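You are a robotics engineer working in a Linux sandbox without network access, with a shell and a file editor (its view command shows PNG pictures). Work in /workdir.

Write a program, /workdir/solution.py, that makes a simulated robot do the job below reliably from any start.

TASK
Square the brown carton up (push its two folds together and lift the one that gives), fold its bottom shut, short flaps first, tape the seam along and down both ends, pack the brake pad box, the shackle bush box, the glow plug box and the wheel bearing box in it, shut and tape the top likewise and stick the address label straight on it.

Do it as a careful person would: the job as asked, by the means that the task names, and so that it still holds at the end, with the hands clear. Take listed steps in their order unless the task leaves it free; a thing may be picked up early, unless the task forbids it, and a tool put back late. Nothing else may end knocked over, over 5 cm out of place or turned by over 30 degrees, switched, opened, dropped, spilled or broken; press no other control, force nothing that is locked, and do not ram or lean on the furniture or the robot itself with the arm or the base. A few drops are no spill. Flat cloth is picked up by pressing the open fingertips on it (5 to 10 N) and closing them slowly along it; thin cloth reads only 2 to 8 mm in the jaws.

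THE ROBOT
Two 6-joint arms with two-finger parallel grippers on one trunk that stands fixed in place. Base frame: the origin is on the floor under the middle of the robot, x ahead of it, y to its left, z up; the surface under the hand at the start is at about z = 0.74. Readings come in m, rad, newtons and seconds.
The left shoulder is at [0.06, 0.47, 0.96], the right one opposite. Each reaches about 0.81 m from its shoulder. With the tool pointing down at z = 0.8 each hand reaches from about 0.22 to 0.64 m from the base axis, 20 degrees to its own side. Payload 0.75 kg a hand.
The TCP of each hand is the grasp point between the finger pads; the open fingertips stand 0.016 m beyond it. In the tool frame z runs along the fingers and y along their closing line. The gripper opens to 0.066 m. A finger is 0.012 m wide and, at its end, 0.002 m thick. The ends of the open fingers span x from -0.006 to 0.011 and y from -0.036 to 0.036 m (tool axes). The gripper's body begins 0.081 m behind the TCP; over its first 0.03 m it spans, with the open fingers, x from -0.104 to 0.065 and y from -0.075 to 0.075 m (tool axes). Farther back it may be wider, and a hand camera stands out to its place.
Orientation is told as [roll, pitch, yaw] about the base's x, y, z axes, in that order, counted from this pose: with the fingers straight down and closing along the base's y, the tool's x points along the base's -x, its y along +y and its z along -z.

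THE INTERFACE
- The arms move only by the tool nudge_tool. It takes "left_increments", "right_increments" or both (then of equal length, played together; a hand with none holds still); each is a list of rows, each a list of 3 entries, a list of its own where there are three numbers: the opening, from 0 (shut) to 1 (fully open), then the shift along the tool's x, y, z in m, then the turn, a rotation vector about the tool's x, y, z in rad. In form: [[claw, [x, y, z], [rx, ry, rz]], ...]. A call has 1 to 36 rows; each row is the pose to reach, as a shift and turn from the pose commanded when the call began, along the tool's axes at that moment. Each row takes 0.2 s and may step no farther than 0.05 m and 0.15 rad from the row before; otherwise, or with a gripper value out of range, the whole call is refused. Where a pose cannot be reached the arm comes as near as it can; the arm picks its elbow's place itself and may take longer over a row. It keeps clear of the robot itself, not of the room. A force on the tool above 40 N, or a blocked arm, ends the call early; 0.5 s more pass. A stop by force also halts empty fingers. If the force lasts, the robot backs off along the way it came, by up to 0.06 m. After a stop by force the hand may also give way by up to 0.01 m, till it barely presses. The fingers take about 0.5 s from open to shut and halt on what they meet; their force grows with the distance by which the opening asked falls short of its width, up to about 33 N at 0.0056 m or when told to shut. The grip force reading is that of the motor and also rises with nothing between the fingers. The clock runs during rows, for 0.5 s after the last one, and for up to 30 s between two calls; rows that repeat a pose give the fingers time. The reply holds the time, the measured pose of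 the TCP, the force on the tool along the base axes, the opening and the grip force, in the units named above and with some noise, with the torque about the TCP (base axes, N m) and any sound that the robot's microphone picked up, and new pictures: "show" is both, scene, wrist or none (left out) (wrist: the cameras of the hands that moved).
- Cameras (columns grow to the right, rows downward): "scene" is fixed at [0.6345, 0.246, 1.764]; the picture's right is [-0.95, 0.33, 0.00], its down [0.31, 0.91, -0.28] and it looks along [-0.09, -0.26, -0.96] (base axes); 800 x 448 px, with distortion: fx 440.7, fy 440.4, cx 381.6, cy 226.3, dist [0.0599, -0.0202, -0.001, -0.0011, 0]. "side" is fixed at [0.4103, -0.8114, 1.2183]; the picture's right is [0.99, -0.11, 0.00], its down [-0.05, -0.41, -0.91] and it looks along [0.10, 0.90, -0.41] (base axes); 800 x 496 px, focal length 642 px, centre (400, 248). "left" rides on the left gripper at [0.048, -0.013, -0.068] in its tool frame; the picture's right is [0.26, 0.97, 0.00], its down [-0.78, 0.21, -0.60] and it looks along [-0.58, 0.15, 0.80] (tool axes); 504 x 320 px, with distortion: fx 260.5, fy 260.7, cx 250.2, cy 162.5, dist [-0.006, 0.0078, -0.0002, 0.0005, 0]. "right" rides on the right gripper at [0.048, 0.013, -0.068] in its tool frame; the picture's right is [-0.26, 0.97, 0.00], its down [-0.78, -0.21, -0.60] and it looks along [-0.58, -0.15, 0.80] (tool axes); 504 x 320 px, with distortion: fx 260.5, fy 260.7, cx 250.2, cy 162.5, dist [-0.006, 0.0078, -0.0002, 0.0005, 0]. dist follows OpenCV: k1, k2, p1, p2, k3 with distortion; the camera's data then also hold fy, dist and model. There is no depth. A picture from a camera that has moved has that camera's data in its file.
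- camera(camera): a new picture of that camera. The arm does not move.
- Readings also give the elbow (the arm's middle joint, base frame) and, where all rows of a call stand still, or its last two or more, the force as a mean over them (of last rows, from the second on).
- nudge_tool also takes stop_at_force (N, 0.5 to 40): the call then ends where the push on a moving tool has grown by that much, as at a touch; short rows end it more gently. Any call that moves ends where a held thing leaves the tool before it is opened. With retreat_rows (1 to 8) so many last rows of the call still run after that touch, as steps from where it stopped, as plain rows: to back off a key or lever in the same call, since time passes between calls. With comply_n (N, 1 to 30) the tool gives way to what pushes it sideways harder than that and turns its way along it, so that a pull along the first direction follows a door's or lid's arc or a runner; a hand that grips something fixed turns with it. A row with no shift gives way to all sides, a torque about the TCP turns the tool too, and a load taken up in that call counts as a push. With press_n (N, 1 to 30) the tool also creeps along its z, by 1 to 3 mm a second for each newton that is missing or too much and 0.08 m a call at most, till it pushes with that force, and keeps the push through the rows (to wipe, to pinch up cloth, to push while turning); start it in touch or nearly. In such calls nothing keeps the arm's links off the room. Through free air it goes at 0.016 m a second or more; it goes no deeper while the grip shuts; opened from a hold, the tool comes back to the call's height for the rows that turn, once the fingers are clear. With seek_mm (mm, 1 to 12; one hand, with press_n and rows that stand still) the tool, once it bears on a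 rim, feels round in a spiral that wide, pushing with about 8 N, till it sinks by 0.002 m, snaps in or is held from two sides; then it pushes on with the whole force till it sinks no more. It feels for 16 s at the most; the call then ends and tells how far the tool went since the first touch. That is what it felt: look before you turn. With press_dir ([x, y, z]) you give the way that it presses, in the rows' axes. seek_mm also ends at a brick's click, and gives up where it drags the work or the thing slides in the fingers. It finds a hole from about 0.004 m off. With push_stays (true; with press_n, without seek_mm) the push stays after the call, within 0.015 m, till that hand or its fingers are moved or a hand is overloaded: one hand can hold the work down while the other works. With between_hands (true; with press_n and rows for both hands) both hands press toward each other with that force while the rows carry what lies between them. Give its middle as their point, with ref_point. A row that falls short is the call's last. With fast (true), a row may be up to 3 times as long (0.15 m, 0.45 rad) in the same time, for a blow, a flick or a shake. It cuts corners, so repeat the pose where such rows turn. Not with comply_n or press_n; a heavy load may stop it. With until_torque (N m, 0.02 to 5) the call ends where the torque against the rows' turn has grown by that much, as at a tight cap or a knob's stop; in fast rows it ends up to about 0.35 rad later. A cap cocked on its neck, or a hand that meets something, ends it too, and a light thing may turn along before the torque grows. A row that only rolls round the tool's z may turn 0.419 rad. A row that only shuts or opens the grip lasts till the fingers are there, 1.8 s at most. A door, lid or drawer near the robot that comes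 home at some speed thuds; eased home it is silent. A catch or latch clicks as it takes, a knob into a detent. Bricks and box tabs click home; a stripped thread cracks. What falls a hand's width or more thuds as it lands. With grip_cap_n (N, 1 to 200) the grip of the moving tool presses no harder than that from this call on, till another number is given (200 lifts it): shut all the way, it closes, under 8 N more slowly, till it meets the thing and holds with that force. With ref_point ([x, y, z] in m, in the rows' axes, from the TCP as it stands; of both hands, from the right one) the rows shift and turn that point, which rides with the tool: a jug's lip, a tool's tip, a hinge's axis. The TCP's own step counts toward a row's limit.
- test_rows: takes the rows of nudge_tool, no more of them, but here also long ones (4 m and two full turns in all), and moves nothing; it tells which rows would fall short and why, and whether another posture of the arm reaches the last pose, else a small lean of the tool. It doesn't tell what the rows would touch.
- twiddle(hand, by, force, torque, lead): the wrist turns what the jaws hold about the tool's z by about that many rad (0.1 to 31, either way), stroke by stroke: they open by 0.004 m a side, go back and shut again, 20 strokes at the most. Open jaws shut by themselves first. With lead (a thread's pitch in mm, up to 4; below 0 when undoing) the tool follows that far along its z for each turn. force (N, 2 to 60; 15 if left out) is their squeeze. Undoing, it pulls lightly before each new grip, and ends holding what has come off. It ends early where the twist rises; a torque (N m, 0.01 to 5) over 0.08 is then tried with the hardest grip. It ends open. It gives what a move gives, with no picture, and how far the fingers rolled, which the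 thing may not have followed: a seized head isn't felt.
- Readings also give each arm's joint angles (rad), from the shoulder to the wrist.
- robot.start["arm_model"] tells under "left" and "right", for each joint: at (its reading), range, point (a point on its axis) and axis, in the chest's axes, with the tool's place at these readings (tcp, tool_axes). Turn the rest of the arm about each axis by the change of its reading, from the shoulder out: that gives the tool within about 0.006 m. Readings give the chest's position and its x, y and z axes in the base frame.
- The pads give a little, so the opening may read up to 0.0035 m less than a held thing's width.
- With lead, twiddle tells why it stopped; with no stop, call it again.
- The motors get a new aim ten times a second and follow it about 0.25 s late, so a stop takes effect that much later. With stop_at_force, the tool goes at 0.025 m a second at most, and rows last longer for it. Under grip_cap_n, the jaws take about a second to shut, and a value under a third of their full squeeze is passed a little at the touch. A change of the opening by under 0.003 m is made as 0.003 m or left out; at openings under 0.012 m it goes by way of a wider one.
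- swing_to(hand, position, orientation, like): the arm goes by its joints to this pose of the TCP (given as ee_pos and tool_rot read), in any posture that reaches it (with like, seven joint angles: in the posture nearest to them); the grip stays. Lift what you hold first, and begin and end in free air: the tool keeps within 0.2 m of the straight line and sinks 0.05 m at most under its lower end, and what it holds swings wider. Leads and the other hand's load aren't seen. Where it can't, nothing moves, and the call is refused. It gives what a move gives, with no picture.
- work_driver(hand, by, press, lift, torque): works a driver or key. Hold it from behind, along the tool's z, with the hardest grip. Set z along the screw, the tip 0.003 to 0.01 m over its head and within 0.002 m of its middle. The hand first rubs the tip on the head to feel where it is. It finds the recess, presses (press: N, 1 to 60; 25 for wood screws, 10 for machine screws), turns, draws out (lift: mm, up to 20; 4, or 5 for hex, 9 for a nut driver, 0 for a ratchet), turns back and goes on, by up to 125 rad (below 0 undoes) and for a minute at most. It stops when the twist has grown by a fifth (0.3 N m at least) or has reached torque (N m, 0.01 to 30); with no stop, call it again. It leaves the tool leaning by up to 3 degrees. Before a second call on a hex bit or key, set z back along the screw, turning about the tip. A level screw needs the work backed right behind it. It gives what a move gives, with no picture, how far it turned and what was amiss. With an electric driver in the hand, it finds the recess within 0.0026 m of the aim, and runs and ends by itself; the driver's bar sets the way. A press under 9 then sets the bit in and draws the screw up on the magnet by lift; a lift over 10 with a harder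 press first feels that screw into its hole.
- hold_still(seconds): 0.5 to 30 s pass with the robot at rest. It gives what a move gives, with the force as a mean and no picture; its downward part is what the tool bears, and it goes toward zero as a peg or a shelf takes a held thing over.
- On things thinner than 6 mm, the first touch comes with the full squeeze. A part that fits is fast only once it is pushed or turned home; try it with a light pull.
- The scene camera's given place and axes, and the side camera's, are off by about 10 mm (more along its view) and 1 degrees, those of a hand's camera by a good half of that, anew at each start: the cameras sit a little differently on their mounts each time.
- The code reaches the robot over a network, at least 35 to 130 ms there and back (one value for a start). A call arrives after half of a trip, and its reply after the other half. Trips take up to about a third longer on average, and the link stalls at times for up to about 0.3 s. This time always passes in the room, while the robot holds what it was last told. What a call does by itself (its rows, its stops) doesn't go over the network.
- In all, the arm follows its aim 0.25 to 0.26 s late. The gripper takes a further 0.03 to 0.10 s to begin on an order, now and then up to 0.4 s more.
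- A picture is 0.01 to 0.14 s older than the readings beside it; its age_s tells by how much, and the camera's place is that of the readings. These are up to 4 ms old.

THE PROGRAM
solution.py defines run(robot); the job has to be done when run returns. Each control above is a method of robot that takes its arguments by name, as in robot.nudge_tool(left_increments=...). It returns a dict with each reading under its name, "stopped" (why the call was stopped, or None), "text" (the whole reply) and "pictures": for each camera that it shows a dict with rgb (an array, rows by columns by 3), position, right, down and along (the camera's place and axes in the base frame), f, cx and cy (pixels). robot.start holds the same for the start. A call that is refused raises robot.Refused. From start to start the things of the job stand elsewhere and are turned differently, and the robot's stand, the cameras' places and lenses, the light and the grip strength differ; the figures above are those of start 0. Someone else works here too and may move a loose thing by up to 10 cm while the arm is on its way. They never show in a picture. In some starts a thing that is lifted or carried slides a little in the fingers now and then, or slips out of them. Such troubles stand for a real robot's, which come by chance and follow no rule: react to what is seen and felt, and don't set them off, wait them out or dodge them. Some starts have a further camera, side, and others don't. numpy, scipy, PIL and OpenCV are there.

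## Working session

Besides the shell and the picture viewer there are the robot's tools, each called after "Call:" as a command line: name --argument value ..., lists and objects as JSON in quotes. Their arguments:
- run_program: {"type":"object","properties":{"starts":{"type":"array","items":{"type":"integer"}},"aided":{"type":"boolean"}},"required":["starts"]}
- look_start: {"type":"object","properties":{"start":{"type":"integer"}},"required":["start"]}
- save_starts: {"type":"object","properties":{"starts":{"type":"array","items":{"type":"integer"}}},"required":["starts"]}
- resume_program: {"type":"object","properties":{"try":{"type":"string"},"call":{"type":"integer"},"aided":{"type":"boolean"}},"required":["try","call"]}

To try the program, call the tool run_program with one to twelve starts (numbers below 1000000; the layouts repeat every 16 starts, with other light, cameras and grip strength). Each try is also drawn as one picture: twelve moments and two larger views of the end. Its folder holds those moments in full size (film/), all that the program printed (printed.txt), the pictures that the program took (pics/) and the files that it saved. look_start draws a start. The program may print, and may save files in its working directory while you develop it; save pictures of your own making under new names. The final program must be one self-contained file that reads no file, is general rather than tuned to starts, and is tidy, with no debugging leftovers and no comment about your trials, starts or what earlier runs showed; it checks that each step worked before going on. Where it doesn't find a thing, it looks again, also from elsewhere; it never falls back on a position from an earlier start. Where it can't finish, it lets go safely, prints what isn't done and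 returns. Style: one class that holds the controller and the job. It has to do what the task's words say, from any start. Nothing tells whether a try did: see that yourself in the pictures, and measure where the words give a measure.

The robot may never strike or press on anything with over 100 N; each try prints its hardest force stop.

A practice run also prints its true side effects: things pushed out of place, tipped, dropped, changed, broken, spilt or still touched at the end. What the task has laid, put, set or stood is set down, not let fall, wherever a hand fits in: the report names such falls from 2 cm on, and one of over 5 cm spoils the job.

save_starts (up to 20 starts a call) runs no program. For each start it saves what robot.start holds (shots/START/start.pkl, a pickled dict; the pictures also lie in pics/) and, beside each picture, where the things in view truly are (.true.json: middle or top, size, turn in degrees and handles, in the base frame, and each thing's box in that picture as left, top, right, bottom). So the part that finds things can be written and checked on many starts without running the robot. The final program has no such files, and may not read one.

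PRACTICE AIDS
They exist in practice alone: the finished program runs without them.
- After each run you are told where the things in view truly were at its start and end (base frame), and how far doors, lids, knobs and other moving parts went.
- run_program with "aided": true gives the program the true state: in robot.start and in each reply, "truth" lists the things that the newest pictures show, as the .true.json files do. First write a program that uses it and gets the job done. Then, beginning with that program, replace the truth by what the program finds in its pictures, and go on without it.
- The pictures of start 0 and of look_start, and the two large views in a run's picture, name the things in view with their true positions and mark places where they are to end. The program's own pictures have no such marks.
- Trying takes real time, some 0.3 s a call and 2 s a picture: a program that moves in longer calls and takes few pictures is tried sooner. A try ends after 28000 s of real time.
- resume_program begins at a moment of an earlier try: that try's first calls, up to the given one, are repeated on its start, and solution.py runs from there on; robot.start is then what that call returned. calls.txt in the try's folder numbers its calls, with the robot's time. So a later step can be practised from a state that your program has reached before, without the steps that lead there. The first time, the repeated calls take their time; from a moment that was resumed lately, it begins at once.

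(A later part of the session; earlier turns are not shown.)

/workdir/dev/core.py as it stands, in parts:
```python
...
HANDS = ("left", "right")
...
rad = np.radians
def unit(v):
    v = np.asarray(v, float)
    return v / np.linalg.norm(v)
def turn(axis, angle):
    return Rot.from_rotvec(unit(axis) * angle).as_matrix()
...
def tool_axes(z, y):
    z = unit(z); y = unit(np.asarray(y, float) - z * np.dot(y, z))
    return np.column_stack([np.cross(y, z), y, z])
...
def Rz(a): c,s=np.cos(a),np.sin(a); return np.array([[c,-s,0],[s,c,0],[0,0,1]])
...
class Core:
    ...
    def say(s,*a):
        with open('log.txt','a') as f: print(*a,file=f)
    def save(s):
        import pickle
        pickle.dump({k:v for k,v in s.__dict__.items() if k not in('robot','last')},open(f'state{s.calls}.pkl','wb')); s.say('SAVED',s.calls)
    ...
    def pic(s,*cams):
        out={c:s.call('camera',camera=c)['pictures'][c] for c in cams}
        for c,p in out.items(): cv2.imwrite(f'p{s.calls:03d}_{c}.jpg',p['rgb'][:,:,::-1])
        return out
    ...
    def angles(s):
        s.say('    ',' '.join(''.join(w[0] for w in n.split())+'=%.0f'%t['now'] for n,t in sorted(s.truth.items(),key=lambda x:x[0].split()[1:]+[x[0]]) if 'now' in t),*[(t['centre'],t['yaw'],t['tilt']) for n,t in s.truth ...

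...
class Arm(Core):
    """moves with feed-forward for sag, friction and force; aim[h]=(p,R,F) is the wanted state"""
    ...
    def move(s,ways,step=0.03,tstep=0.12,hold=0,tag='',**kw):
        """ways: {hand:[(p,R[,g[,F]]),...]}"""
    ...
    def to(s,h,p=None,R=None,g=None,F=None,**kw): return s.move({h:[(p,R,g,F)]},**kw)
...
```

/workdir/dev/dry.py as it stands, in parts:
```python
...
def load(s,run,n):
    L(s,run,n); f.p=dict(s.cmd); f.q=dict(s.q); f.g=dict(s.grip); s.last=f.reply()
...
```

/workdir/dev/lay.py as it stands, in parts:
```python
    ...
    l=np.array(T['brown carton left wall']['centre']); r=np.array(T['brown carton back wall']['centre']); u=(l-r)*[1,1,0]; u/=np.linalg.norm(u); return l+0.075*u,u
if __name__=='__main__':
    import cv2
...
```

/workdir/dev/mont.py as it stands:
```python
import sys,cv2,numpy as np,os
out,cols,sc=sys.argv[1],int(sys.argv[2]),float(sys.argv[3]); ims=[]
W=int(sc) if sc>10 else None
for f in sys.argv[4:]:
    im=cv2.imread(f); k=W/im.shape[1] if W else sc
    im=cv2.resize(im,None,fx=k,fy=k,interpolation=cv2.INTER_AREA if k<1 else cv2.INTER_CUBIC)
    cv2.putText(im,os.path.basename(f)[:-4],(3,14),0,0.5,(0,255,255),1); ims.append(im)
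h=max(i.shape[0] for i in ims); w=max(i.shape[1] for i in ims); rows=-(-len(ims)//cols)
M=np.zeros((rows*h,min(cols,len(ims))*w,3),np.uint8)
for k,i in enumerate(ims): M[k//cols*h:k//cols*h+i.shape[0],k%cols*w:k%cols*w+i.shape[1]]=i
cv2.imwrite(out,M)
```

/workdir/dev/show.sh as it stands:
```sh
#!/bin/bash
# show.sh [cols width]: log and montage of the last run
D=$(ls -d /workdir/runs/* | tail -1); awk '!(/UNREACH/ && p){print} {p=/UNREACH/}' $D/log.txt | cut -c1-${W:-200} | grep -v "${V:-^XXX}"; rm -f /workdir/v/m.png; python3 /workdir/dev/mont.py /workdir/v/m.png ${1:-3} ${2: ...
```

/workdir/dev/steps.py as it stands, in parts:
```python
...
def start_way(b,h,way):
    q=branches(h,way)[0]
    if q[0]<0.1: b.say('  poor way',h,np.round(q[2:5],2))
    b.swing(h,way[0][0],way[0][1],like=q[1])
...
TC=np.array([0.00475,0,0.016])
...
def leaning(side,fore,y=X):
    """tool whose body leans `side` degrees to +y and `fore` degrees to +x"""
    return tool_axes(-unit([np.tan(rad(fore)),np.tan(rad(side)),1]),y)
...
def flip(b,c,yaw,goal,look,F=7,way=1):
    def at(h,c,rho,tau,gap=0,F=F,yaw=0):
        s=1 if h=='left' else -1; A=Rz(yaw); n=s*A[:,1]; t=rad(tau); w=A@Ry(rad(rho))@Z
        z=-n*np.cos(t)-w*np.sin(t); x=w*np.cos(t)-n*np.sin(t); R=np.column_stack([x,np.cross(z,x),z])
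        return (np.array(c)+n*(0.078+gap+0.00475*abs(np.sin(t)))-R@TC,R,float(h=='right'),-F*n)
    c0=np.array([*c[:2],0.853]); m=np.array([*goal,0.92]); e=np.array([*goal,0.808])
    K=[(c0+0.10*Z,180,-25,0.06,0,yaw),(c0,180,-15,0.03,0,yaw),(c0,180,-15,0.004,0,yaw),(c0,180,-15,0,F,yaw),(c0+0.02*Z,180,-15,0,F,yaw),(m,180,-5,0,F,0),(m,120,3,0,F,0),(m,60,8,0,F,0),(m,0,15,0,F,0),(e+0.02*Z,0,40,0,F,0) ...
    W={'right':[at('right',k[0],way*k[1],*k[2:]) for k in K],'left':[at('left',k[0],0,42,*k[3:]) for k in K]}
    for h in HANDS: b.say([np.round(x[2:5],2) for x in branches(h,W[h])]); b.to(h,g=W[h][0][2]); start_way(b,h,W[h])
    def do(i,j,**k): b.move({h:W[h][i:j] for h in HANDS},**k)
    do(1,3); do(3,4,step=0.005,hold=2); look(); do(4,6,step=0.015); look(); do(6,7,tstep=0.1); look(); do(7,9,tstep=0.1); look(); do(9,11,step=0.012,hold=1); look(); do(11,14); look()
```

View /workdir/v/m.png

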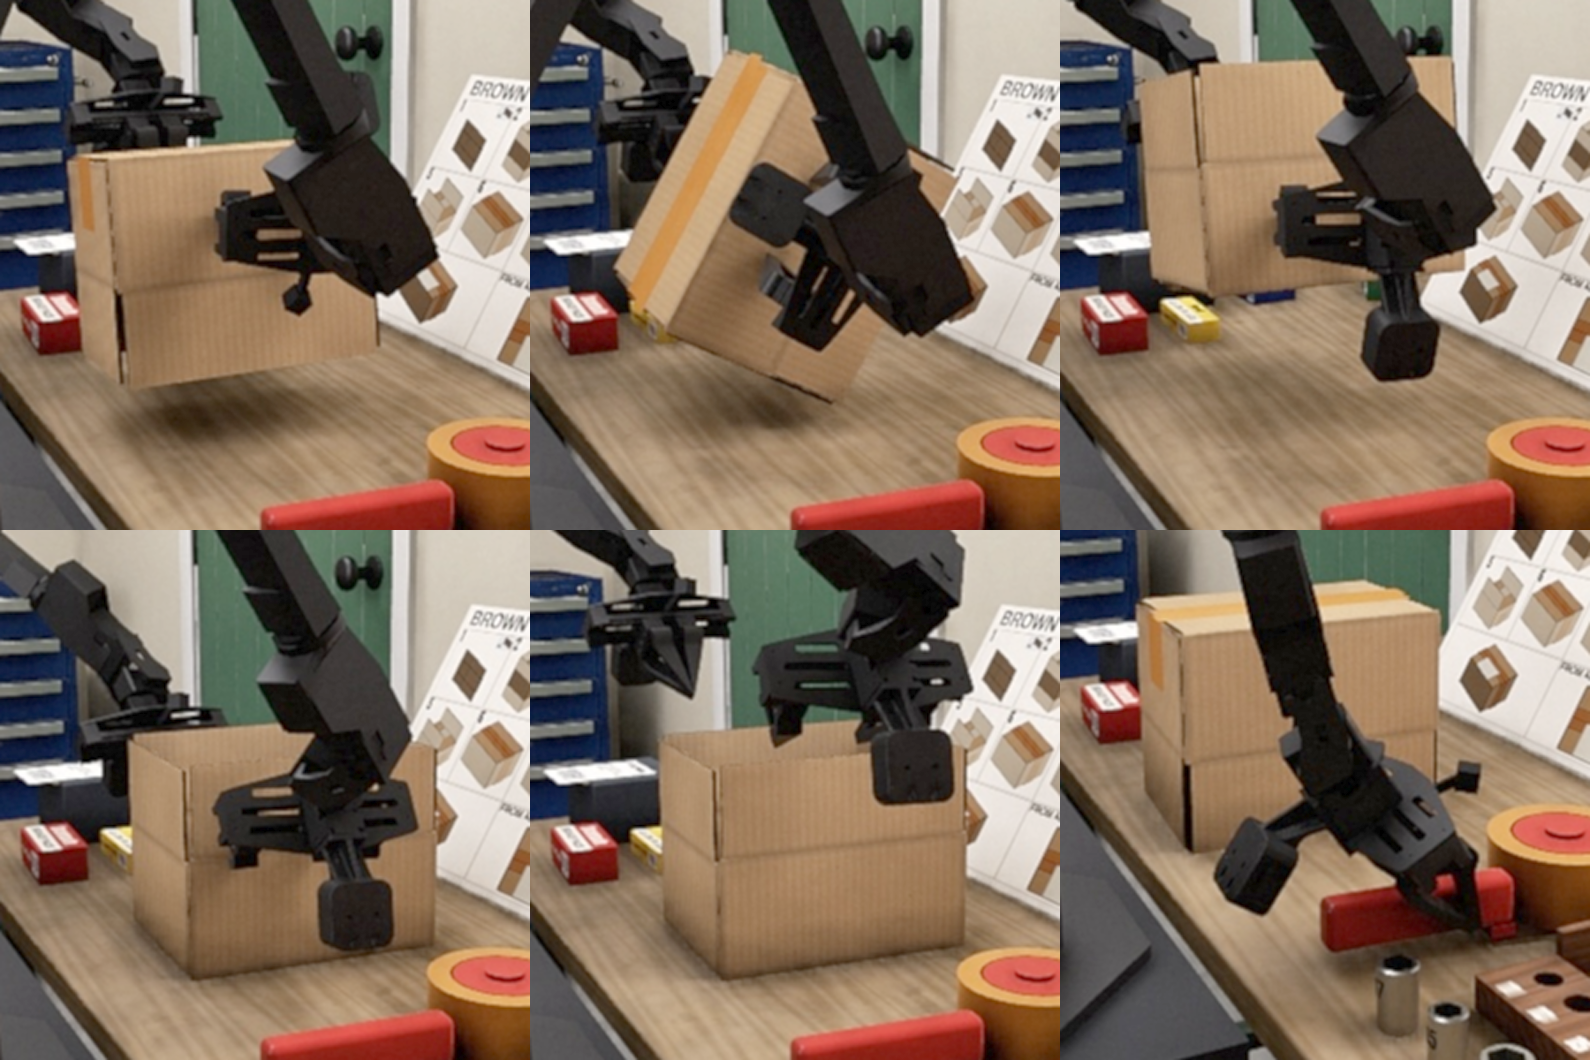

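```bash
cd /workdir; python3 - <<'E'
s=open('dev/steps.py').read()
s=s.replace("'left':[at('left',k[0],0,42,*k[3:]) for k in K]","'left':[at('left',k[0],0,50,*k[3:]) for k in K]")
s+='''
def carton(b):
    """middle and yaw (seam along x) from the truth"""
    t=b.truth; a=rad((t['brown carton']['yaw']+90)%180-90) if 'brown carton' in t else 0
    k=[n for n in t if n.endswith('inside') or 'inside' in n]
    return np.array(t[k[0]].get('top',t[k[0]].get('centre'))),a
def spread(b,c,yaw,look,lean=25,top=-105):
    A=Rz(yaw); S={'left':A@Y,'right':-A@Y}; R={'left':A@leaning(lean,0,-X),'right':A@leaning(-lean,0,X)}
    for h in HANDS:
        if R[h][:,0]@S[h]>0: R[h]=R[h]@Rz(np.pi)
    def at(h,a,F=0,r=0.057):
        d=Z*np.cos(rad(a))-S[h]*np.sin(rad(a)); n=S[h]*np.cos(rad(a))+Z*np.sin(rad(a))
        return (np.array([*c[:2],0.845])+0.0765*S[h]+r*d-0.004*n-R[h]@TC,R[h],0,F*n)
    W={h:[at(h,12,0,0.10),at(h,25),at(h,0,2),at(h,-25,4),at(h,-50,5),at(h,-75,5),at(h,-90,5),at(h,top,5),at(h,-80),at(h,-55),at(h,-35),at(h,-25,0,0.11)] for h in HANDS}
    for h in HANDS: b.to(h,g=0); start_way(b,h,W[h])
    def do(i,j,**k): b.move({h:W[h][i:j] for h in HANDS},**k)
    do(1,2); look(); do(2,5,step=0.012); look(); do(5,8,step=0.012,hold=3); look(); do(8,12,step=0.02); look()
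def drag(b,c,yaw,goal,look,z=0.81):
    s=np.sign(goal[1]-c[1])
    def at(c,yaw,z,gap=0,F=0):
        A=Rz(yaw); n=s*A@Y; R=tool_axes(-Z,np.cross(-Z,n)); R=turn(np.cross(Z,n),rad(-8))@R
        return (np.array([*c[:2],z])+n*(0.071-gap)-R@[0.0095,0,0.016],R,1,F*n)
    W=[at(c,yaw,0.95,0.03),at(c,yaw,z,0.015),at(c,yaw,z),at(goal,0,z,0,0.5),at(goal,0,z,0.02),at(goal,0,0.95,0.03)]
    b.to('right',g=1); start_way(b,'right',W); b.move({'right':W[1:2]}); b.move({'right':W[2:4]},step=0.012,hold=1); look(); b.move({'right':W[4:]}); look()
'''
open('dev/steps.py','w').write(s)
E
cat > solution.py <<'E'
import sys; sys.path.insert(0,'/workdir/dev')
from steps import *
def run(robot):
    b=Arm(robot); b.load('079',170)
    def look(*c): b.pic(*(c or ('side',))); b.angles()
    flip(b,np.array([0.407,-0.109]),rad(-2),(0.39,-0.10),look,F=14); b.save()
    b.to('right',b.aim['right'][0]+[0,-0.05,0.05]); look('scene','side')
    c,yaw=carton(b) if len(sys.argv)==0 or 'dry' not in sys.argv[0] else (np.array([0.39,-0.1,0]),0); b.say(c,yaw)
    spread(b,c,yaw,look); b.save()
    b.to('left',b.aim['left'][0]+[0,0.1,0.03]); look('scene','side')
    c,yaw=carton(b) if len(sys.argv)==0 or 'dry' not in sys.argv[0] else (np.array([0.39,-0.1,0]),0); b.say(c,yaw)
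    drag(b,c,yaw,(0.39,-0.19),look); b.save()
E
python3 dev/dry.py | cut -c1-150
```

```text
dry ok 45
```

Call:
resume_program --try "079_start12" --call 170 --aided true

```text
start 12: the program ran to its end; ended at 297 s after 42 calls; force stops 1, the hardest at 41 N; side effects: none; picture: runs/080_start12/film.png
truly, at the start (base frame, m): brown carton middle [0.455, -0.025, 0.742], turned -90.0 degrees; brake pad box middle [0.33, 0.177, 0.759], turned -94.0 degrees; brown carton inside top [0.41, -0.025, 0.818], turned -90.0 degrees; shackle bush box middle [0.678, 0.224, 0.76], turned 68.0 degrees; glow plug box middle [0.415, 0.177, 0.752], turned -91.0 degrees; wheel bearing box middle [0.542, 0.268, 0.751], turned 94.0 degrees; address label middle [0.39, 0.317, 0.815], turned -90.0 degrees; brown carton front bottom flap middle [0.366, -0.025, 0.742], turned to 0.0 degrees (shut 90.0, open 0.0); brown carton left bottom flap middle [0.37, 0.01, 0.748], turned to 0.0 degrees (shut 90.0, open 0.0); brown carton back bottom flap middle [0.366, -0.175, 0.751], turned to 0.0 degrees (shut 90.0, open 0.0); brown carton left wall middle [0.455, 0.01, 0.748], turned to 2.0 degrees (shut 90.0, open 0.0); brown carton back wall middle [0.455, -0.175, 0.751], turned to 178.0 degrees (shut 90.0, open 0.0); brown carton right bottom flap middle [0.37, -0.21, 0.744], turned to -0.0 degrees (shut 90.0, open 0.0); brown carton right wall middle [0.455, -0.21, 0.744], turned to 2.0 degrees (shut 90.0, open 0.0); brown carton left top flap middle [0.54, 0.01, 0.748], turned to 0.0 degrees (shut 90.0, open 0.0); brown carton front top flap middle [0.544, -0.025, 0.742], turned to 0.0 degrees (shut 90.0, open 0.0)
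truly, at the end (base frame, m): brown carton middle [0.389, -0.269, 0.792], turned 175.0 degrees; brake pad box middle [0.33, 0.177, 0.759], turned -94.0 degrees; brown carton inside top [0.396, -0.192, 0.748], turned 175.0 degrees; shackle bush box middle [0.678, 0.224, 0.76], turned 68.0 degrees; glow plug box middle [0.415, 0.177, 0.752], turned -91.0 degrees; wheel bearing box middle [0.542, 0.268, 0.751], turned 94.0 degrees; address label middle [0.39, 0.317, 0.815], turned -90.0 degrees; brown carton front top flap middle [0.386, -0.298, 0.867], turned to -51.9 degrees (shut 90.0, open 0.0); brown carton right top flap middle [0.281, -0.182, 0.877], turned to -0.1 degrees (shut 90.0, open 0.0); brown carton left top flap middle [0.504, -0.202, 0.877], turned to 0.1 degrees (shut 90.0, open 0.0); brown carton back top flap middle [0.399, -0.085, 0.866], turned to -53.3 degrees (shut 90.0, open 0.0); brown carton back wall middle [0.396, -0.115, 0.792], turned to 92.6 degrees (shut 90.0, open 0.0); brown carton right wall middle [0.281, -0.182, 0.792], turned to 87.4 degrees (shut 90.0, open 0.0); brown carton left wall middle [0.504, -0.202, 0.792], turned to 87.4 degrees (shut 90.0, open 0.0); brown carton front bottom flap middle [0.392, -0.231, 0.742], turned to 90.4 degrees (shut 90.0, open 0.0); brown carton left bottom flap middle [0.466, -0.2, 0.748], turned to 94.0 degrees (shut 90.0, open 0.0)
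truly, parts that move: brown carton front bottom flap turns from 90 (shut) to 0 (open) degrees: 0 at the start, 0 to 90.5 on the way, 90.4 at the end; brown carton left bottom flap turns from 90 (shut) to 0 (open) degrees: 0 at the start, 0 to 97.6 on the way, 94 at the end; brown carton back bottom flap turns from 90 (shut) to 0 (open) degrees: 0 at the start, 0 to 90.4 on the way, 90.2 at the end; brown carton left wall turns from 90 (shut) to 0 (open) degrees: 2 at the start, 2 to 87.4 on the way, 87.4 at the end; brown carton back wall turns from 90 (shut) to 0 (open) degrees: 178 at the start, 92.6 to 178 on the way, 92.6 at the end; brown carton right bottom flap turns from 90 (shut) to 0 (open) degrees: -0 at the start, -0 to 93.1 on the way, 90.7 at the end; brown carton right wall turns from 90 (shut) to 0 (open) degrees: 2 at the start, 2 to 87.4 on the way, 87.4 at the end; brown carton left top flap turns from 90 (shut) to 0 (open) degrees: 0 at the start, 0 to 0.1 on the way, 0.1 at the end
```

```bash
cd /workdir; bash dev/show.sh 4 400
```

```text
[array([0.52, 0.58, 0.05]), array([0.52, 0.58, 0.05])]
171 t240  l:[0.409,0.013,0.985] e[-1,3,-1] F[4,-3,0] o0.000
172 t243 swing q[0.69,0.42,1.46,0.7,0.92,1.88] l:[0.412,0.046,0.964] e[0,0,1] F[2,-2,-1] o0.000
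[array([0.32, 0.79, 0.08]), array([-0.05,  0.79,  6.2 ])]
173 t244  r:[0.408,-0.395,0.89] e[0,0,1] F[1,0,-2] o0.066
174 t247 swing q[0.08,0.17,2.11,-1.84,-1.2,0.93] r:[0.402,-0.261,0.964] e[0,0,0] F[-4,0,0] o0.066
175 t249  l:[0.407,-0.009,0.86] e[-3,0,-2] F[-4,5,1] o0.000 r:[0.402,-0.204,0.862] e[-2,3,0] F[-3,-1,2] o0.066
176 t250  l:[0.409,-0.014,0.861] e[-2,-1,-2] F[-4,22,1] o0.000 r:[0.402,-0.2,0.862] e[-2,3,0] F[-6,-17,4] o0.066
     bbf=90 fbf=90 lbf=98 rbf=93 btf=1 ftf=0 bw=93 lw=87 rw=87 ([0.402, -0.189, 0.866], -6.0, 90)
178 t253  l:[0.388,-0.007,0.926] e[-2,-3,-3] F[8,7,-3] o0.000 r:[0.386,-0.191,0.925] e[-4,3,-1] F[3,-12,-3] o0.066
     bbf=90 fbf=90 lbf=98 rbf=93 btf=0 ftf=0 bw=93 lw=87 rw=87 ([0.386, -0.182, 0.934], -3.0, 94)
180 t256  l:[0.387,-0.007,0.928] e[-3,-2,-1] F[6,9,-1] o0.000 r:[0.384,-0.19,0.919] e[-3,4,-3] F[-3,-13,1] o0.066
     bbf=90 fbf=90 lbf=97 rbf=93 ftf=0 rtf=-0 bw=93 lw=87 rw=87 ([0.391, -0.182, 0.919], -7.0, 86)
182 t261  l:[0.383,-0.009,0.928] e[-7,-4,-1] F[4,10,-2] o0.000 r:[0.389,-0.196,0.92] e[-1,0,0] F[3,-15,-2] o0.066
     bbf=90 fbf=90 lbf=96 rbf=91 btf=0 ftf=0 rtf=-0 bw=93 rw=87 ([0.413, -0.186, 0.928], 177.0, 96)
184 t264  l:[0.39,-0.003,0.811] e[0,2,-3] F[2,-2,-2] o0.000 r:[0.396,-0.194,0.836] e[6,3,24] F[0,0,1] o0.066 stopped in row 11 (right hand): the force on the tool passed its limit at 41 N (the reading
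     bbf=90 fbf=90 lbf=95 rbf=91 btf=0 ftf=0 rtf=-0 bw=93 lw=87 rw=87 ([0.401, -0.178, 0.792], 176.0, 90)
186 t266  l:[0.391,0.042,0.955] e[1,-3,17] F[0,0,-3] o0.000 r:[0.394,-0.246,0.942] e[4,1,7] F[0,1,-3] o0.066
     bbf=90 fbf=90 btf=0 ftf=0 ltf=0 rtf=-0 bw=93 lw=87 rw=87 ([0.401, -0.178, 0.792], 176.0, 90)
SAVED 187
188 t267  r:[0.393,-0.296,0.993] e[3,0,8] F[0,0,-3] o0.066
     bbf=90 rbf=91 btf=0 ftf=0 ltf=0 rtf=-0 bw=93 lw=87 rw=87 ([0.401, -0.178, 0.792], 176.0, 90)
[ 0.406 -0.102  0.748] -0.06981317007977318
191 t268  l:[0.391,0.043,0.956] e[1,-3,18] F[1,-1,-4] o0.000
192 t270 swing q[0.87,0.79,0.76,0.31,1.28,2.33] l:[0.41,-0.039,0.954] e[0,0,-1] F[-7,9,-2] o0.000
193 t272  r:[0.393,-0.297,0.994] e[3,-1,9] F[0,0,-3] o0.000
194 t276 swing q[0.58,0.21,1.72,0.42,0.98,2.03] r:[0.403,-0.164,0.954] e[1,0,0] F[-4,-3,-1] o0.000
195 t277  l:[0.41,-0.043,0.907] e[-1,-1,0] F[2,-2,5] o0.000 r:[0.403,-0.16,0.911] e[1,1,4] F[1,0,5] o0.000
     bbf=90 fbf=90 btf=-1 ftf=-0 ltf=0 rtf=-0 bw=93 lw=87 rw=87 ([0.401, -0.178, 0.792], 176.0, 90)
197 t279  l:[0.41,0.022,0.897] e[-5,-5,0] F[4,-9,2] o0.000 r:[0.393,-0.225,0.896] e[-4,5,-1] F[5,8,2] o0.000
     bbf=90 fbf=90 btf=-46 ftf=-48 ltf=0 rtf=-0 bw=93 lw=87 rw=87 ([0.397, -0.179, 0.792], 176.0, 90)
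199 t282  l:[0.413,0.04,0.845] e[-3,-1,-1] F[1,-2,6] o0.000 r:[0.393,-0.244,0.844] e[-3,1,-3] F[0,0,6] o0.000
     bbf=90 fbf=90 lbf=94 btf=-103 ftf=-101 ltf=0 rtf=-0 bw=93 lw=87 ([0.397, -0.179, 0.792], 176.0, 90)
201 t284  l:[0.414,0.028,0.959] e[-1,0,0] F[1,-1,-4] o0.000 r:[0.396,-0.231,0.959] e[-1,1,0] F[0,0,-3] o0.000
     bbf=90 fbf=90 btf=-54 ftf=-52 ltf=0 rtf=-0 bw=93 lw=87 rw=87 ([0.399, -0.18, 0.792], 176.0, 90)
SAVED 202
203 t286  l:[0.416,0.13,0.99] e[1,2,1] F[6,-4,1] o0.000
     fbf=90 lbf=94 btf=-54 ftf=-52 ltf=0 rtf=-0 bw=93 lw=87 rw=87 ([0.399, -0.18, 0.792], 176.0, 90)
[ 0.404 -0.103  0.748] -0.06981317007977318
206 t288  r:[0.398,-0.232,0.961] e[1,0,2] F[2,2,-1] o0.066
207 t290 swing q[0.82,0.53,1.13,-0.09,1.59,-0.69] r:[0.402,-0.132,0.964] e[0,0,0] F[-6,-6,-2] o0.066
208 t292  r:[0.4,-0.148,0.822] e[-1,-1,-3] F[0,0,1] o0.066
209 t295  r:[0.388,-0.253,0.824] e[-2,-3,0] F[4,4,-2] o0.066
     bbf=90 fbf=90 lbf=94 rbf=91 ftf=-52 ltf=0 rtf=-0 bw=93 lw=87 rw=87 ([0.389, -0.269, 0.792], 175.0, 90)
211 t297  r:[0.392,-0.219,0.962] e[3,0,-2] F[1,0,-3] o0.066
     bbf=90 fbf=90 lbf=94 btf=-53 ftf=-52 ltf=0 rtf=-0 bw=93 lw=87 rw=87 ([0.389, -0.269, 0.792], 175.0, 90)
SAVED 212
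```

View /workdir/v/m.png

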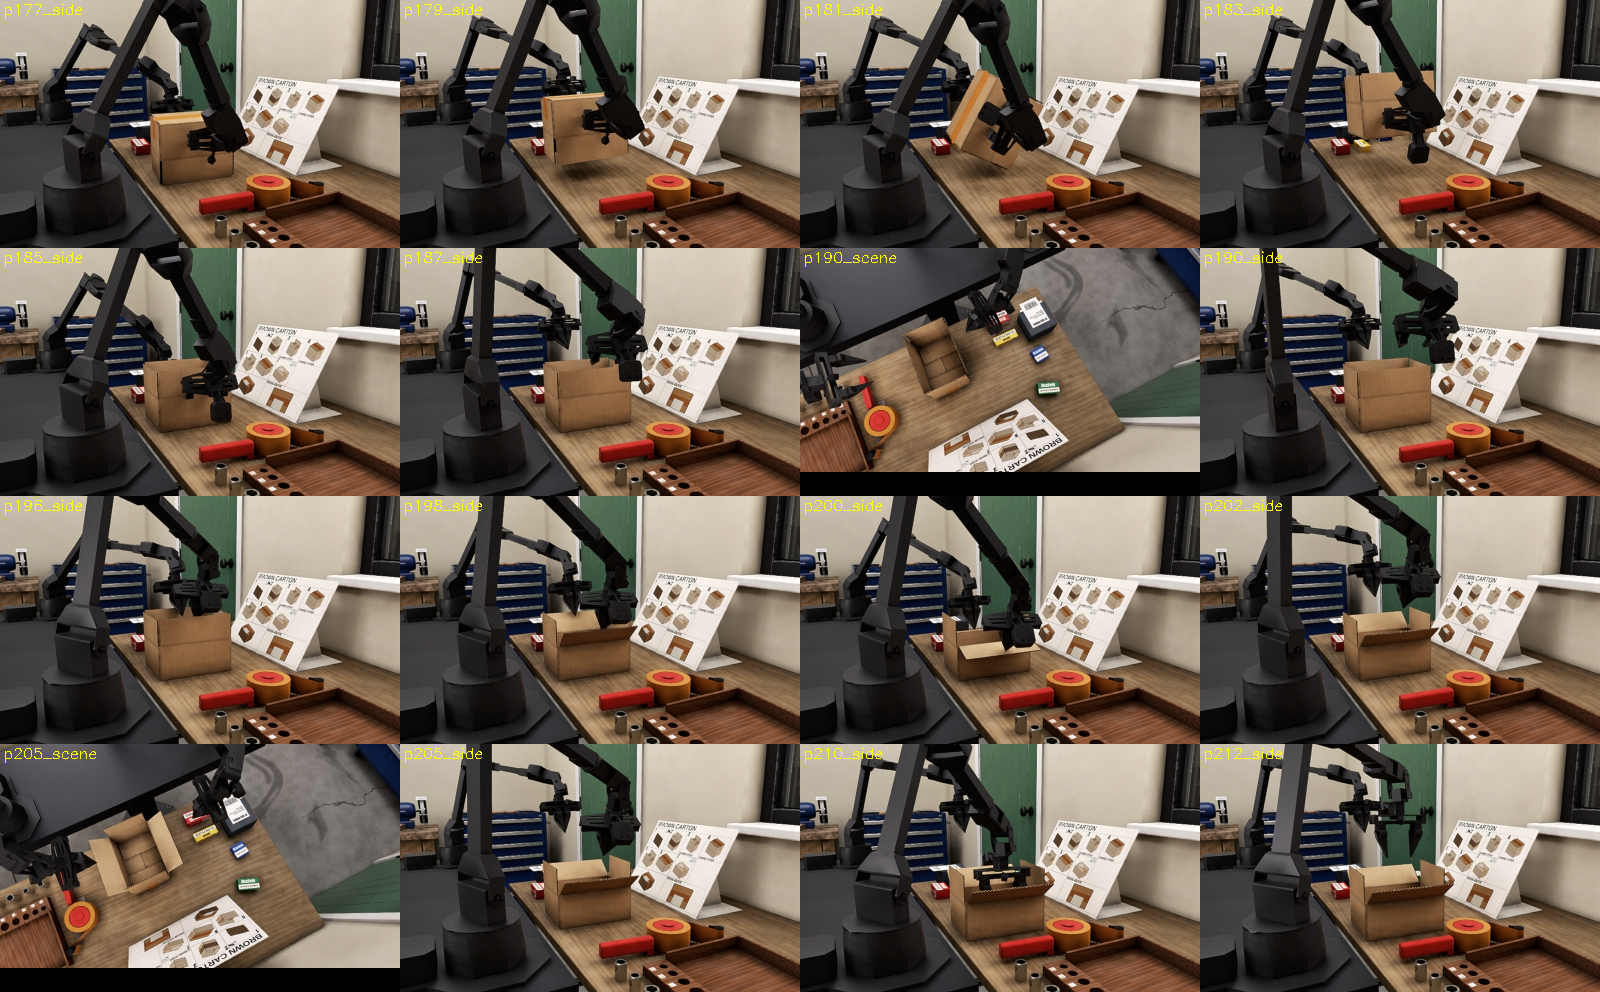

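```bash
cd /workdir; cat runs/032*/solution.py; ls runs/032*/pics | head -5; ls runs/032*/pics | wc -l; cat runs/032*/pics/$(ls runs/032*/pics | grep json | sed -n 3p) | head -50; python3 - <<'E'
import pickle
s=pickle.load(open('/workdir/shots/12/start.pkl','rb'))
print({k:(v if k!='rgb' else 0) for k,v in s['pictures']['right'].items()})
print(s['arm_model']['right'])
E
```

```text
import sys; sys.path.insert(0,'/workdir/dev')
from steps import *
import pickle
def run(robot):
    b=Arm(robot); rng=np.random.default_rng(2); out=[]; h='left'; b.pic('scene')
    C=np.mean([t['centre'] for n,t in b.known.items() if 'box' in n],0)
    ax=unit([-0.58,0.15,0.8])
    for k in range(28):
        while True:
            p=np.array([rng.uniform(0.25,0.58),rng.uniform(0.0,0.4),rng.uniform(0.88,1.08)])
            R=Rot.from_rotvec([rng.uniform(-1,0.6),rng.uniform(-0.9,0.5),0]).as_matrix()@Rz(rng.uniform(-2.5,2.5))@DOWN
            q=ik(h,p,R,b.joints(h)); d=C-(p+R@[0.048,-0.013,-0.068])
            if q is not None and q[4]>0.2 and margin(q)>0.15 and q[2]>0.6 and unit(d)@(R@ax)>0.93 and np.linalg.norm(d)>0.24: break
        try: b.swing(h,p,R)
        except robot.Refused: continue
        b.to(h,p+rng.normal(size=3)*0.01,hold=1)
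        r=b.call('camera',camera=h); c=dict(r['pictures'][h]); c.pop('rgb')
        out.append((c,r['truth'],{k:v for k,v in b.last.items() if k not in('pictures',)}))
    pickle.dump(out,open('cal.pkl','wb'))
import sys; sys.path.insert(0,'/workdir/dev')
from steps import *
import pickle
def run(robot):
    b=Arm(robot); rng=np.random.default_rng(2); out=[]; h='left'; b.pic('scene')
    C=np.mean([t['centre'] for n,t in b.known.items() if 'box' in n],0)
    ax=unit([-0.58,0.15,0.8])
    for k in range(28):
        while True:
            p=np.array([rng.uniform(0.25,0.58),rng.uniform(0.0,0.4),rng.uniform(0.88,1.08)])
            R=Rot.from_rotvec([rng.uniform(-1,0.6),rng.uniform(-0.9,0.5),0]).as_matrix()@Rz(rng.uniform(-2.5,2.5))@DOWN
            q=ik(h,p,R,b.joints(h)); d=C-(p+R@[0.048,-0.013,-0.068])
            if q is not None and q[4]>0.2 and margin(q)>0.15 and q[2]>0.6 and unit(d)@(R@ax)>0.93 and np.linalg.norm(d)>0.24: break
        try: b.swing(h,p,R)
        except robot.Refused: continue
        b.to(h,p+rng.normal(size=3)*0.01,hold=1)
        r=b.call('camera',camera=h); c=dict(r['pictures'][h]); c.pop('rgb')
        out.append((c,r['truth'],{k:v for k,v in b.last.items() if k not in('pictures',)}))
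    pickle.dump(out,open('cal.pkl','wb'))
runs/032_start21/pics:
000_left.json
000_left.png
000_right.json
000_right.png
133
{"position": [0.0522, 0.2503, 2.023], "right": [-0.5159, -0.8567, 0.0], "down": [-0.7983, 0.4807, -0.3628], "along": [0.3108, -0.1872, -0.9319], "f": 610.6, "cx": 381.6, "cy": 226.3, "fy": 610.3, "dist": [0.0599, -0.0202, -0.001, -0.0011, 0], "model": "radial", "age_s": 0.087}{"position": [0.1333, 0.006, 1.7598], "right": [0.1132, -0.9936, 0.0], "down": [-0.9591, -0.1093, -0.2612], "along": [0.2595, 0.0296, -0.9653], "f": 512.4, "cx": 381.6, "cy": 226.3, "fy": 512.1, "dist": [0.0599, -0.0202, -0.001, -0.0011, 0], "model": "radial", "age_s": 0.08}{'position': array([ 0.3012, -0.0446,  1.0764]), 'right': array([ 0.249 ,  0.9683, -0.0191]), 'down': array([ 0.7852, -0.1903,  0.5893]), 'along': array([ 0.567 , -0.1617, -0.8077]), 'f': 260.5, 'cx': 250.2, 'cy': 162.5, 'fy': 260.7, 'dist': array([-0.006 ,  0.0078, -0.0002,  0.0005,  0.    ]), 'model': 'radial', 'age_s': 0.034, 'rgb': 0}
{'at': [0.96133, 0.54838, 0.0, 0.94667, 0.00209, 1.66958, 0.9526], 'range': [[-3.05433, 3.05433], [-1.81514, 1.22173], [0.0, 0.0], [0.03491, 3.10669], [-3.05433, 3.05433], [-1.8326, 2.19911], [-3.05433, 3.05433]], 'point': [[0.06, -0.47, -0.0481], [0.06, -0.47, 0.0], [0.06, -0.47, 0.0], [0.1786, -0.3001, 0.225], [0.2928, -0.1366, 0.2401], [0.3499, -0.0548, 0.2477], [0.3483, -0.0567, 0.143]], 'axis': [[0.0, 0.0, 1.0], [-0.8199, 0.5725, 0.0], [0.0, 0.0, 0.0], [-0.8199, 0.5725, 0.0], [0.5708, 0.8176, 0.0757], [-0.82, 0.5724, 0.002], [-0.0149, -0.0177, -0.9997]], 'slides': [False, False, False, False, False, False, False], 'tcp': [0.347, -0.0584, 0.048], 'tool_axes': [[-0.9999, -0.0079, 0.0142], [-0.0082, 0.9998, -0.0176], [-0.0141, -0.0177, -0.9997]]}
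```

```bash
cd /workdir; python3 - <<'E'
import pickle,glob,cv2
D=pickle.load(open(glob.glob('runs/032*/cal.pkl')[0],'rb'))
print(len(D)); print(D[3][0]); print(D[3][1][:3]); print([k for k in D[3][2]])
print(sorted(glob.glob('runs/032*/pics/*left.png')))
E
python3 dev/mont.py v/m.png 4 400 $(ls runs/032*/pics/*left.png | head -17 | tail -16)
```

```text
28
{'position': array([0.3179, 0.2208, 1.0313]), 'right': array([ 0.4309,  0.8925, -0.1329]), 'down': array([ 0.8875, -0.3927,  0.2411]), 'along': array([ 0.163 , -0.2219, -0.9614]), 'f': 260.5, 'cx': 250.2, 'cy': 162.5, 'fy': 260.7, 'dist': array([-0.006 ,  0.0078, -0.0002,  0.0005,  0.    ]), 'model': 'radial', 'age_s': 0.026}
[{'name': 'brown carton', 'centre': [0.382, -0.092, 0.742], 'size': [0.22, 0.101, 0.004], 'yaw': -74.0, 'tilt': 0, 'foot_top_z': [0.74, 0.743]}, {'name': 'brake pad box', 'centre': [0.365, 0.124, 0.759], 'size': [0.1, 0.052, 0.038], 'yaw': 99.0, 'tilt': 0, 'foot_top_z': [0.74, 0.778]}, {'name': 'brown carton inside', 'top': [0.339, -0.104, 0.818], 'size': [0.208, 0.138], 'yaw': -74.0}]
['stopped', 'text', 'clock', 'left_ee_pos', 'left_tool_rot', 'left_ft_force', 'left_wrist_torque', 'left_opening', 'left_gripper_force', 'left_joint angles', 'left_elbow', 'right_ee_pos', 'right_tool_rot', 'right_ft_force', 'right_wrist_torque', 'right_opening', 'right_gripper_force', 'right_joint angles', 'right_elbow', "left joints allow a turn about the tool's z of", 'chest position', 'chest axes', 'truth']
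['runs/032_start21/pics/000_left.png', 'runs/032_start21/pics/004_left.png', 'runs/032_start21/pics/008_left.png', 'runs/032_start21/pics/011_left.png', 'runs/032_start21/pics/015_left.png', 'runs/032_start21/pics/018_left.png', 'runs/032_start21/pics/022_left.png', 'runs/032_start21/pics/025_left.png', 'runs/032_start21/pics/029_left.png', 'runs/032_start21/pics/032_left.png', 'runs/032_start21/pics/036_left.png', 'runs/032_start21/pics/039_left.png', 'runs/032_start21/pics/043_left.png', 'runs/032_start21/pics/046_left.png', 'runs/032_start21/pics/050_left.png', 'runs/032_start21/pics/053_left.png', 'runs/032_start21/pics/057_left.png', 'runs/032_start21/pics/060_left.png', 'runs/032_start21/pics/064_left.png', 'runs/032_start21/pics/067_left.png', 'runs/032_start21/pics/071_left.png', 'runs/032_start21/pics/074_left.png', 'runs/032_start21/pics/078_left.png', 'runs/032_start21/pics/081_left.png', 'runs/032_start21/pics/085_left.png', 'runs/032_start21/pics/088_left.png', 'runs/032_start21/pics/092_left.png', 'runs/032_start21/pics/095_left.png', 'runs/032_start21/pics/099_left.png', 'runs/032_start3/pics/000_left.png', 'runs/032_start3/pics/004_left.png', 'runs/032_start3/pics/008_left.png', 'runs/032_start3/pics/011_left.png', 'runs/032_start3/pics/015_left.png', 'runs/032_start3/pics/018_left.png', 'runs/032_start3/pics/022_left.png', 'runs/032_start3/pics/025_left.png', 'runs/032_start3/pics/029_left.png', 'runs/032_start3/pics/032_left.png', 'runs/032_start3/pics/036_left.png', 'runs/032_start3/pics/039_left.png', 'runs/032_start3/pics/043_left.png', 'runs/032_start3/pics/046_left.png', 'runs/032_start3/pics/050_left.png', 'runs/032_start3/pics/054_left.png', 'runs/032_start3/pics/059_left.png', 'runs/032_start3/pics/062_left.png', 'runs/032_start3/pics/066_left.png',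 'runs/032_start3/pics/069_left.png', 'runs/032_start3/pics/073_left.png', 'runs/032_start3/pics/077_left.png', 'runs/032_start3/pics/080_left.png', 'runs/032_start3/pics/084_left.png', 'runs/032_start3/pics/087_left.png', 'runs/032_start3/pics/091_left.png', 'runs/032_start3/pics/094_left.png', 'runs/032_start3/pics/098_left.png']
```

View /workdir/v/m.png

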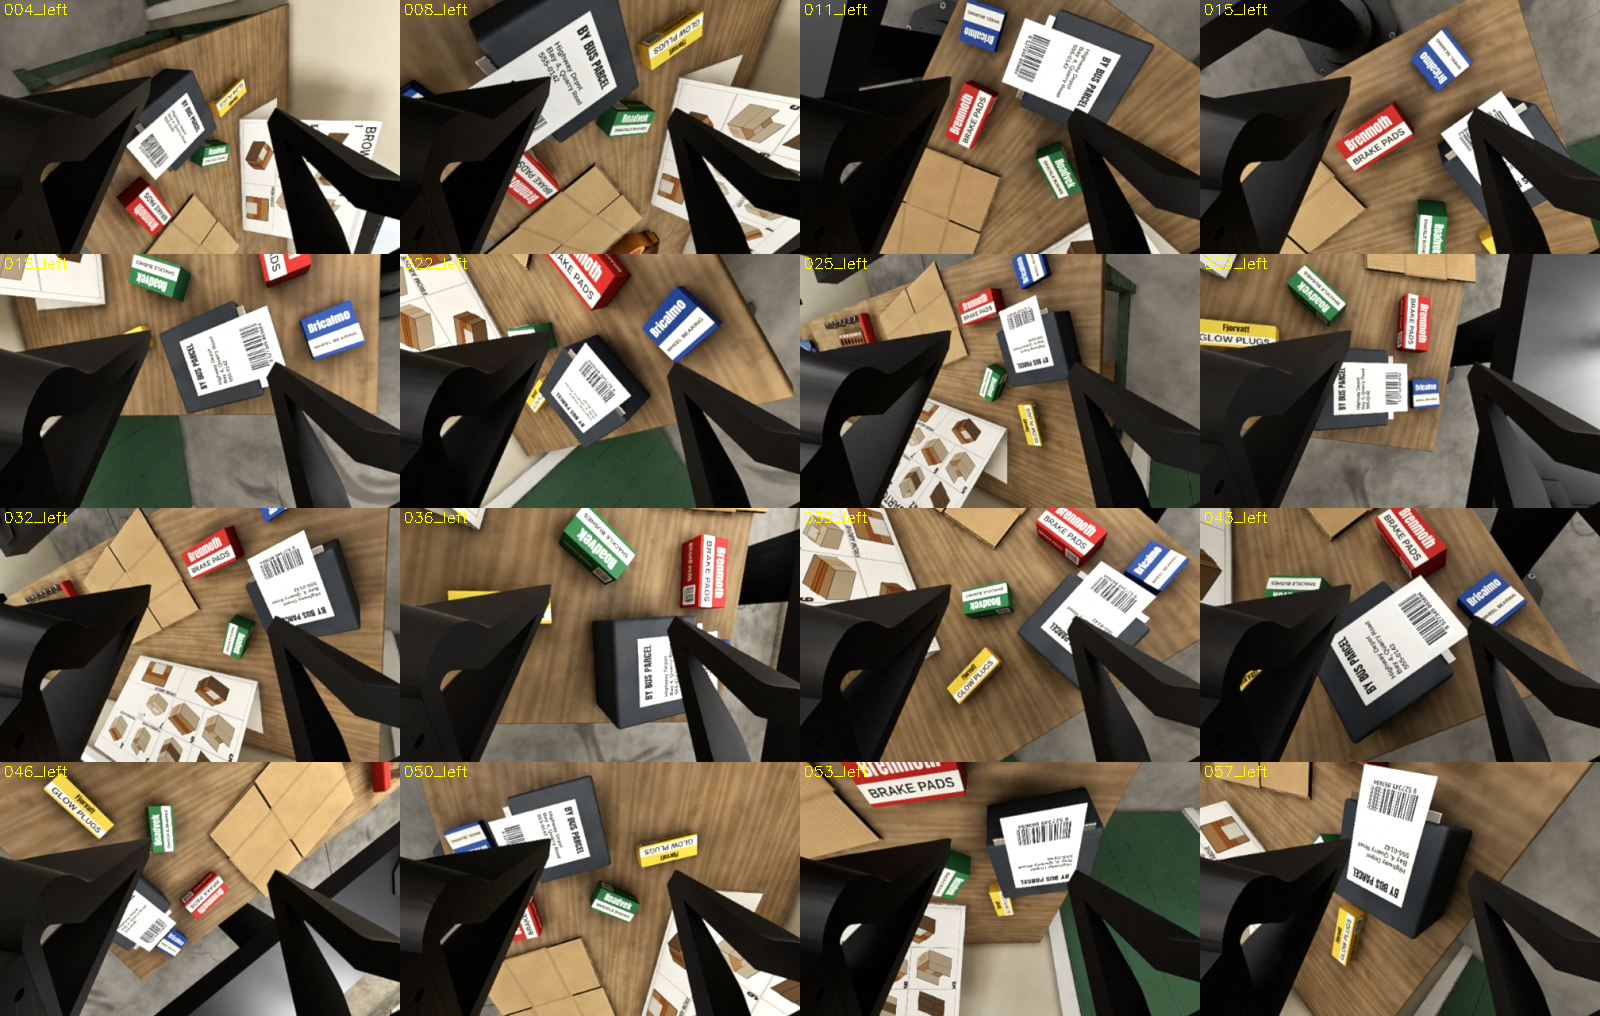

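```bash
cd /workdir; cat > dev/sfm.py <<'E'
import sys,pickle,glob,json,time; sys.path.insert(0,'/workdir/dev')
from core import *
import scipy.sparse as sp, scipy.sparse.linalg as sla
def Kof(c): return np.array([[c['f'],0,c['cx']],[0,c.get('fy',c['f']),c['cy']],[0,0,1]])
def axes(c):
    U,_,V=np.linalg.svd(np.column_stack([c['right'],c['down'],c['along']])); return U@V
def feats(im,c,mask):
    g=cv2.cvtColor(im,cv2.COLOR_BGR2GRAY); g=cv2.createCLAHE(2,(4,4)).apply(g)
    k,d=cv2.SIFT_create(1500,4,0.02,enable_precise_upscale=True).detectAndCompute(g,mask)
    d=np.sqrt(d/d.sum(1,keepdims=True)); p=np.array([x.pt for x in k])
    return cv2.undistortPoints(p[:,None],Kof(c),np.array(c.get('dist',[0,0,0,0.]),float))[:,0],d.astype(np.float32)
def tracks(F,C):
    par={}
    def find(a):
        while par.setdefault(a,a)!=a: a=par[a]
        return a
    for i in range(len(F)):
        for j in range(i):
            S=F[i][1]@F[j][1].T; o=np.argsort(-S,1)[:,:2]; a=np.arange(len(S)); d=np.sqrt(np.maximum(0,2-2*np.take_along_axis(S,o,1)))
            ok=(d[:,0]<0.8*d[:,1])&(S.argmax(0)[o[:,0]]==a); a=a[ok]; b=o[ok,0]
            if len(a)<12: continue
            u=np.c_[F[i][0][a],np.ones(len(a))]@C[i][1].T; v=np.c_[F[j][0][b],np.ones(len(a))]@C[j][1].T; t=unit(C[i][0]-C[j][0])
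            u/=np.linalg.norm(u,axis=1)[:,None]; v/=np.linalg.norm(v,axis=1)[:,None]
            ok=np.abs(np.cross(u,v)@t)<0.2; a=a[ok]; b=b[ok]
            if len(a)<12: continue
            E,m=cv2.findEssentialMat(F[i][0][a],F[j][0][b],np.eye(3),cv2.RANSAC,0.999,1.2/260)
            if m is None or m.sum()<12: continue
            for x,y in zip(a[m[:,0]>0],b[m[:,0]>0]): par[find((i,x))]=find((j,y))
    T={}
    for a in par: T.setdefault(find(a),[]).append(a)
    return [t for t in T.values() if len(t)>=3 and len({a[0] for a in t})==len(t)]
def ba(C,obs,uv,sig=(0.02,0.1)):
    ci,pi=obs.T; n=len(C); m=pi.max()+1; P=np.array([c[0] for c in C]); R=np.array([c[1] for c in C]); P0,R0=P.copy(),R.copy()
    d=np.einsum('nij,nj->ni',R[ci],np.c_[uv,np.ones(len(uv))]); d/=np.linalg.norm(d,axis=1)[:,None]; A=np.eye(3)-d[:,:,None]*d[:,None]
    AA=np.zeros((m,3,3)); bb=np.zeros((m,3)); np.add.at(AA,pi,A); np.add.at(bb,pi,np.einsum('nij,nj->ni',A,P[ci])); Xp=np.linalg.solve(AA+1e-6*np.eye(3),bb[...,None])[...,0]
    for it,s in enumerate([30]*4+[15]*3+[8]*3+[4]*3+[2]*4+[1]*8):
        v=np.einsum('nji,nj->ni',R[ci],Xp[pi]-P[ci]); z=np.maximum(v[:,2],0.05); r=(v[:,:2]/z[:,None]-uv)*260; e=np.linalg.norm(r,axis=1); w=np.sqrt(1/(1+(e/s)**2))*(v[:,2]>0.05)*2
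        D=np.zeros((len(z),2,3)); D[:,0,0]=D[:,1,1]=260/z; D[:,:,2]=-260*v[:,:2]/z[:,None]**2
        JX=D@R[ci].transpose(0,2,1)*w[:,None,None]; JR=np.cross(JX,(Xp[pi]-P[ci])[:,None]); rows=np.repeat(np.arange(2*len(z)),9)
        cols=np.concatenate([6*ci[:,None]+np.arange(6),6*n+3*pi[:,None]+np.arange(3)],1); J=sp.csr_matrix((np.concatenate([-JX,JR,JX],2).ravel(),(rows,np.repeat(cols,2,0).ravel())),shape=(2*len(z),6*n+3*m))
        pr=np.r_[np.tile(np.repeat(1/np.array(sig)**2,3),n),np.full(3*m,100.)]; x0=np.r_[np.c_[P-P0,Rot.from_matrix(R@R0.transpose(0,2,1)).as_rotvec()].ravel(),np.zeros(3*m)]
        dx=-sla.spsolve((J.T@J+sp.diags(pr)).tocsc(),J.T@(r*w[:,None]).ravel()+pr*x0); dc=dx[:6*n].reshape(n,6)
        P+=dc[:,:3]; R=Rot.from_rotvec(dc[:,3:]).as_matrix()@R; Xp+=dx[6*n:].reshape(m,3)
    return P,R,Xp,e
def solve(cams,ims,masks):
    F=[feats(im,c,mk) for im,c,mk in zip(ims,cams,masks)]; C=[(np.array(c['position']),axes(c)) for c in cams]; T=tracks(F,C)
    obs=np.array([(i,k) for k,t in enumerate(T) for i,_ in t]); uv=np.array([F[i][0][a] for t in T for i,a in t]); P,R,Xp,e=ba(C,obs,uv)
    print(len(T),'tracks',len(e),'obs median',np.median(e).round(2),'inliers',np.bincount(obs[e<1.5,0],minlength=len(C)))
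    return dict(P=P,R=R,X=Xp,e=e,obs=obs,uv=uv,C=C)
def finger_mask(ims): return cv2.erode((np.percentile([im.max(2) for im in ims],75,axis=0)>60).astype(np.uint8),np.ones((9,9)))
if __name__=='__main__':
    for d in sorted(glob.glob(f'/workdir/runs/{sys.argv[1]}*')):
        D=pickle.load(open(d+'/cal.pkl','rb')); ims=[cv2.imread(f) for f in sorted(glob.glob(d+'/pics/*left.png'))[1:]]; t=time.time()
        S=solve([x[0] for x in D],ims,[finger_mask(ims)]*len(ims)); print(time.time()-t); pickle.dump(S,open(d+'/sfm.pkl','wb'))
E
python3 dev/sfm.py 032
```

```text
1489 tracks 7872 obs median 0.34 inliers [295 261 321 181 177 165 348 192 374 109 319 260 163 319 110 301 296 152
 284 338 248 369 211 319 421  43 235 332]
26.101867198944092
1689 tracks 9179 obs median 0.33 inliers [411 372 303 231 240 335 268 267 394 169 397 153 239 321 163 357 200 307
 410 175 406 463 303 394 162 413 553]
21.771146535873413
```

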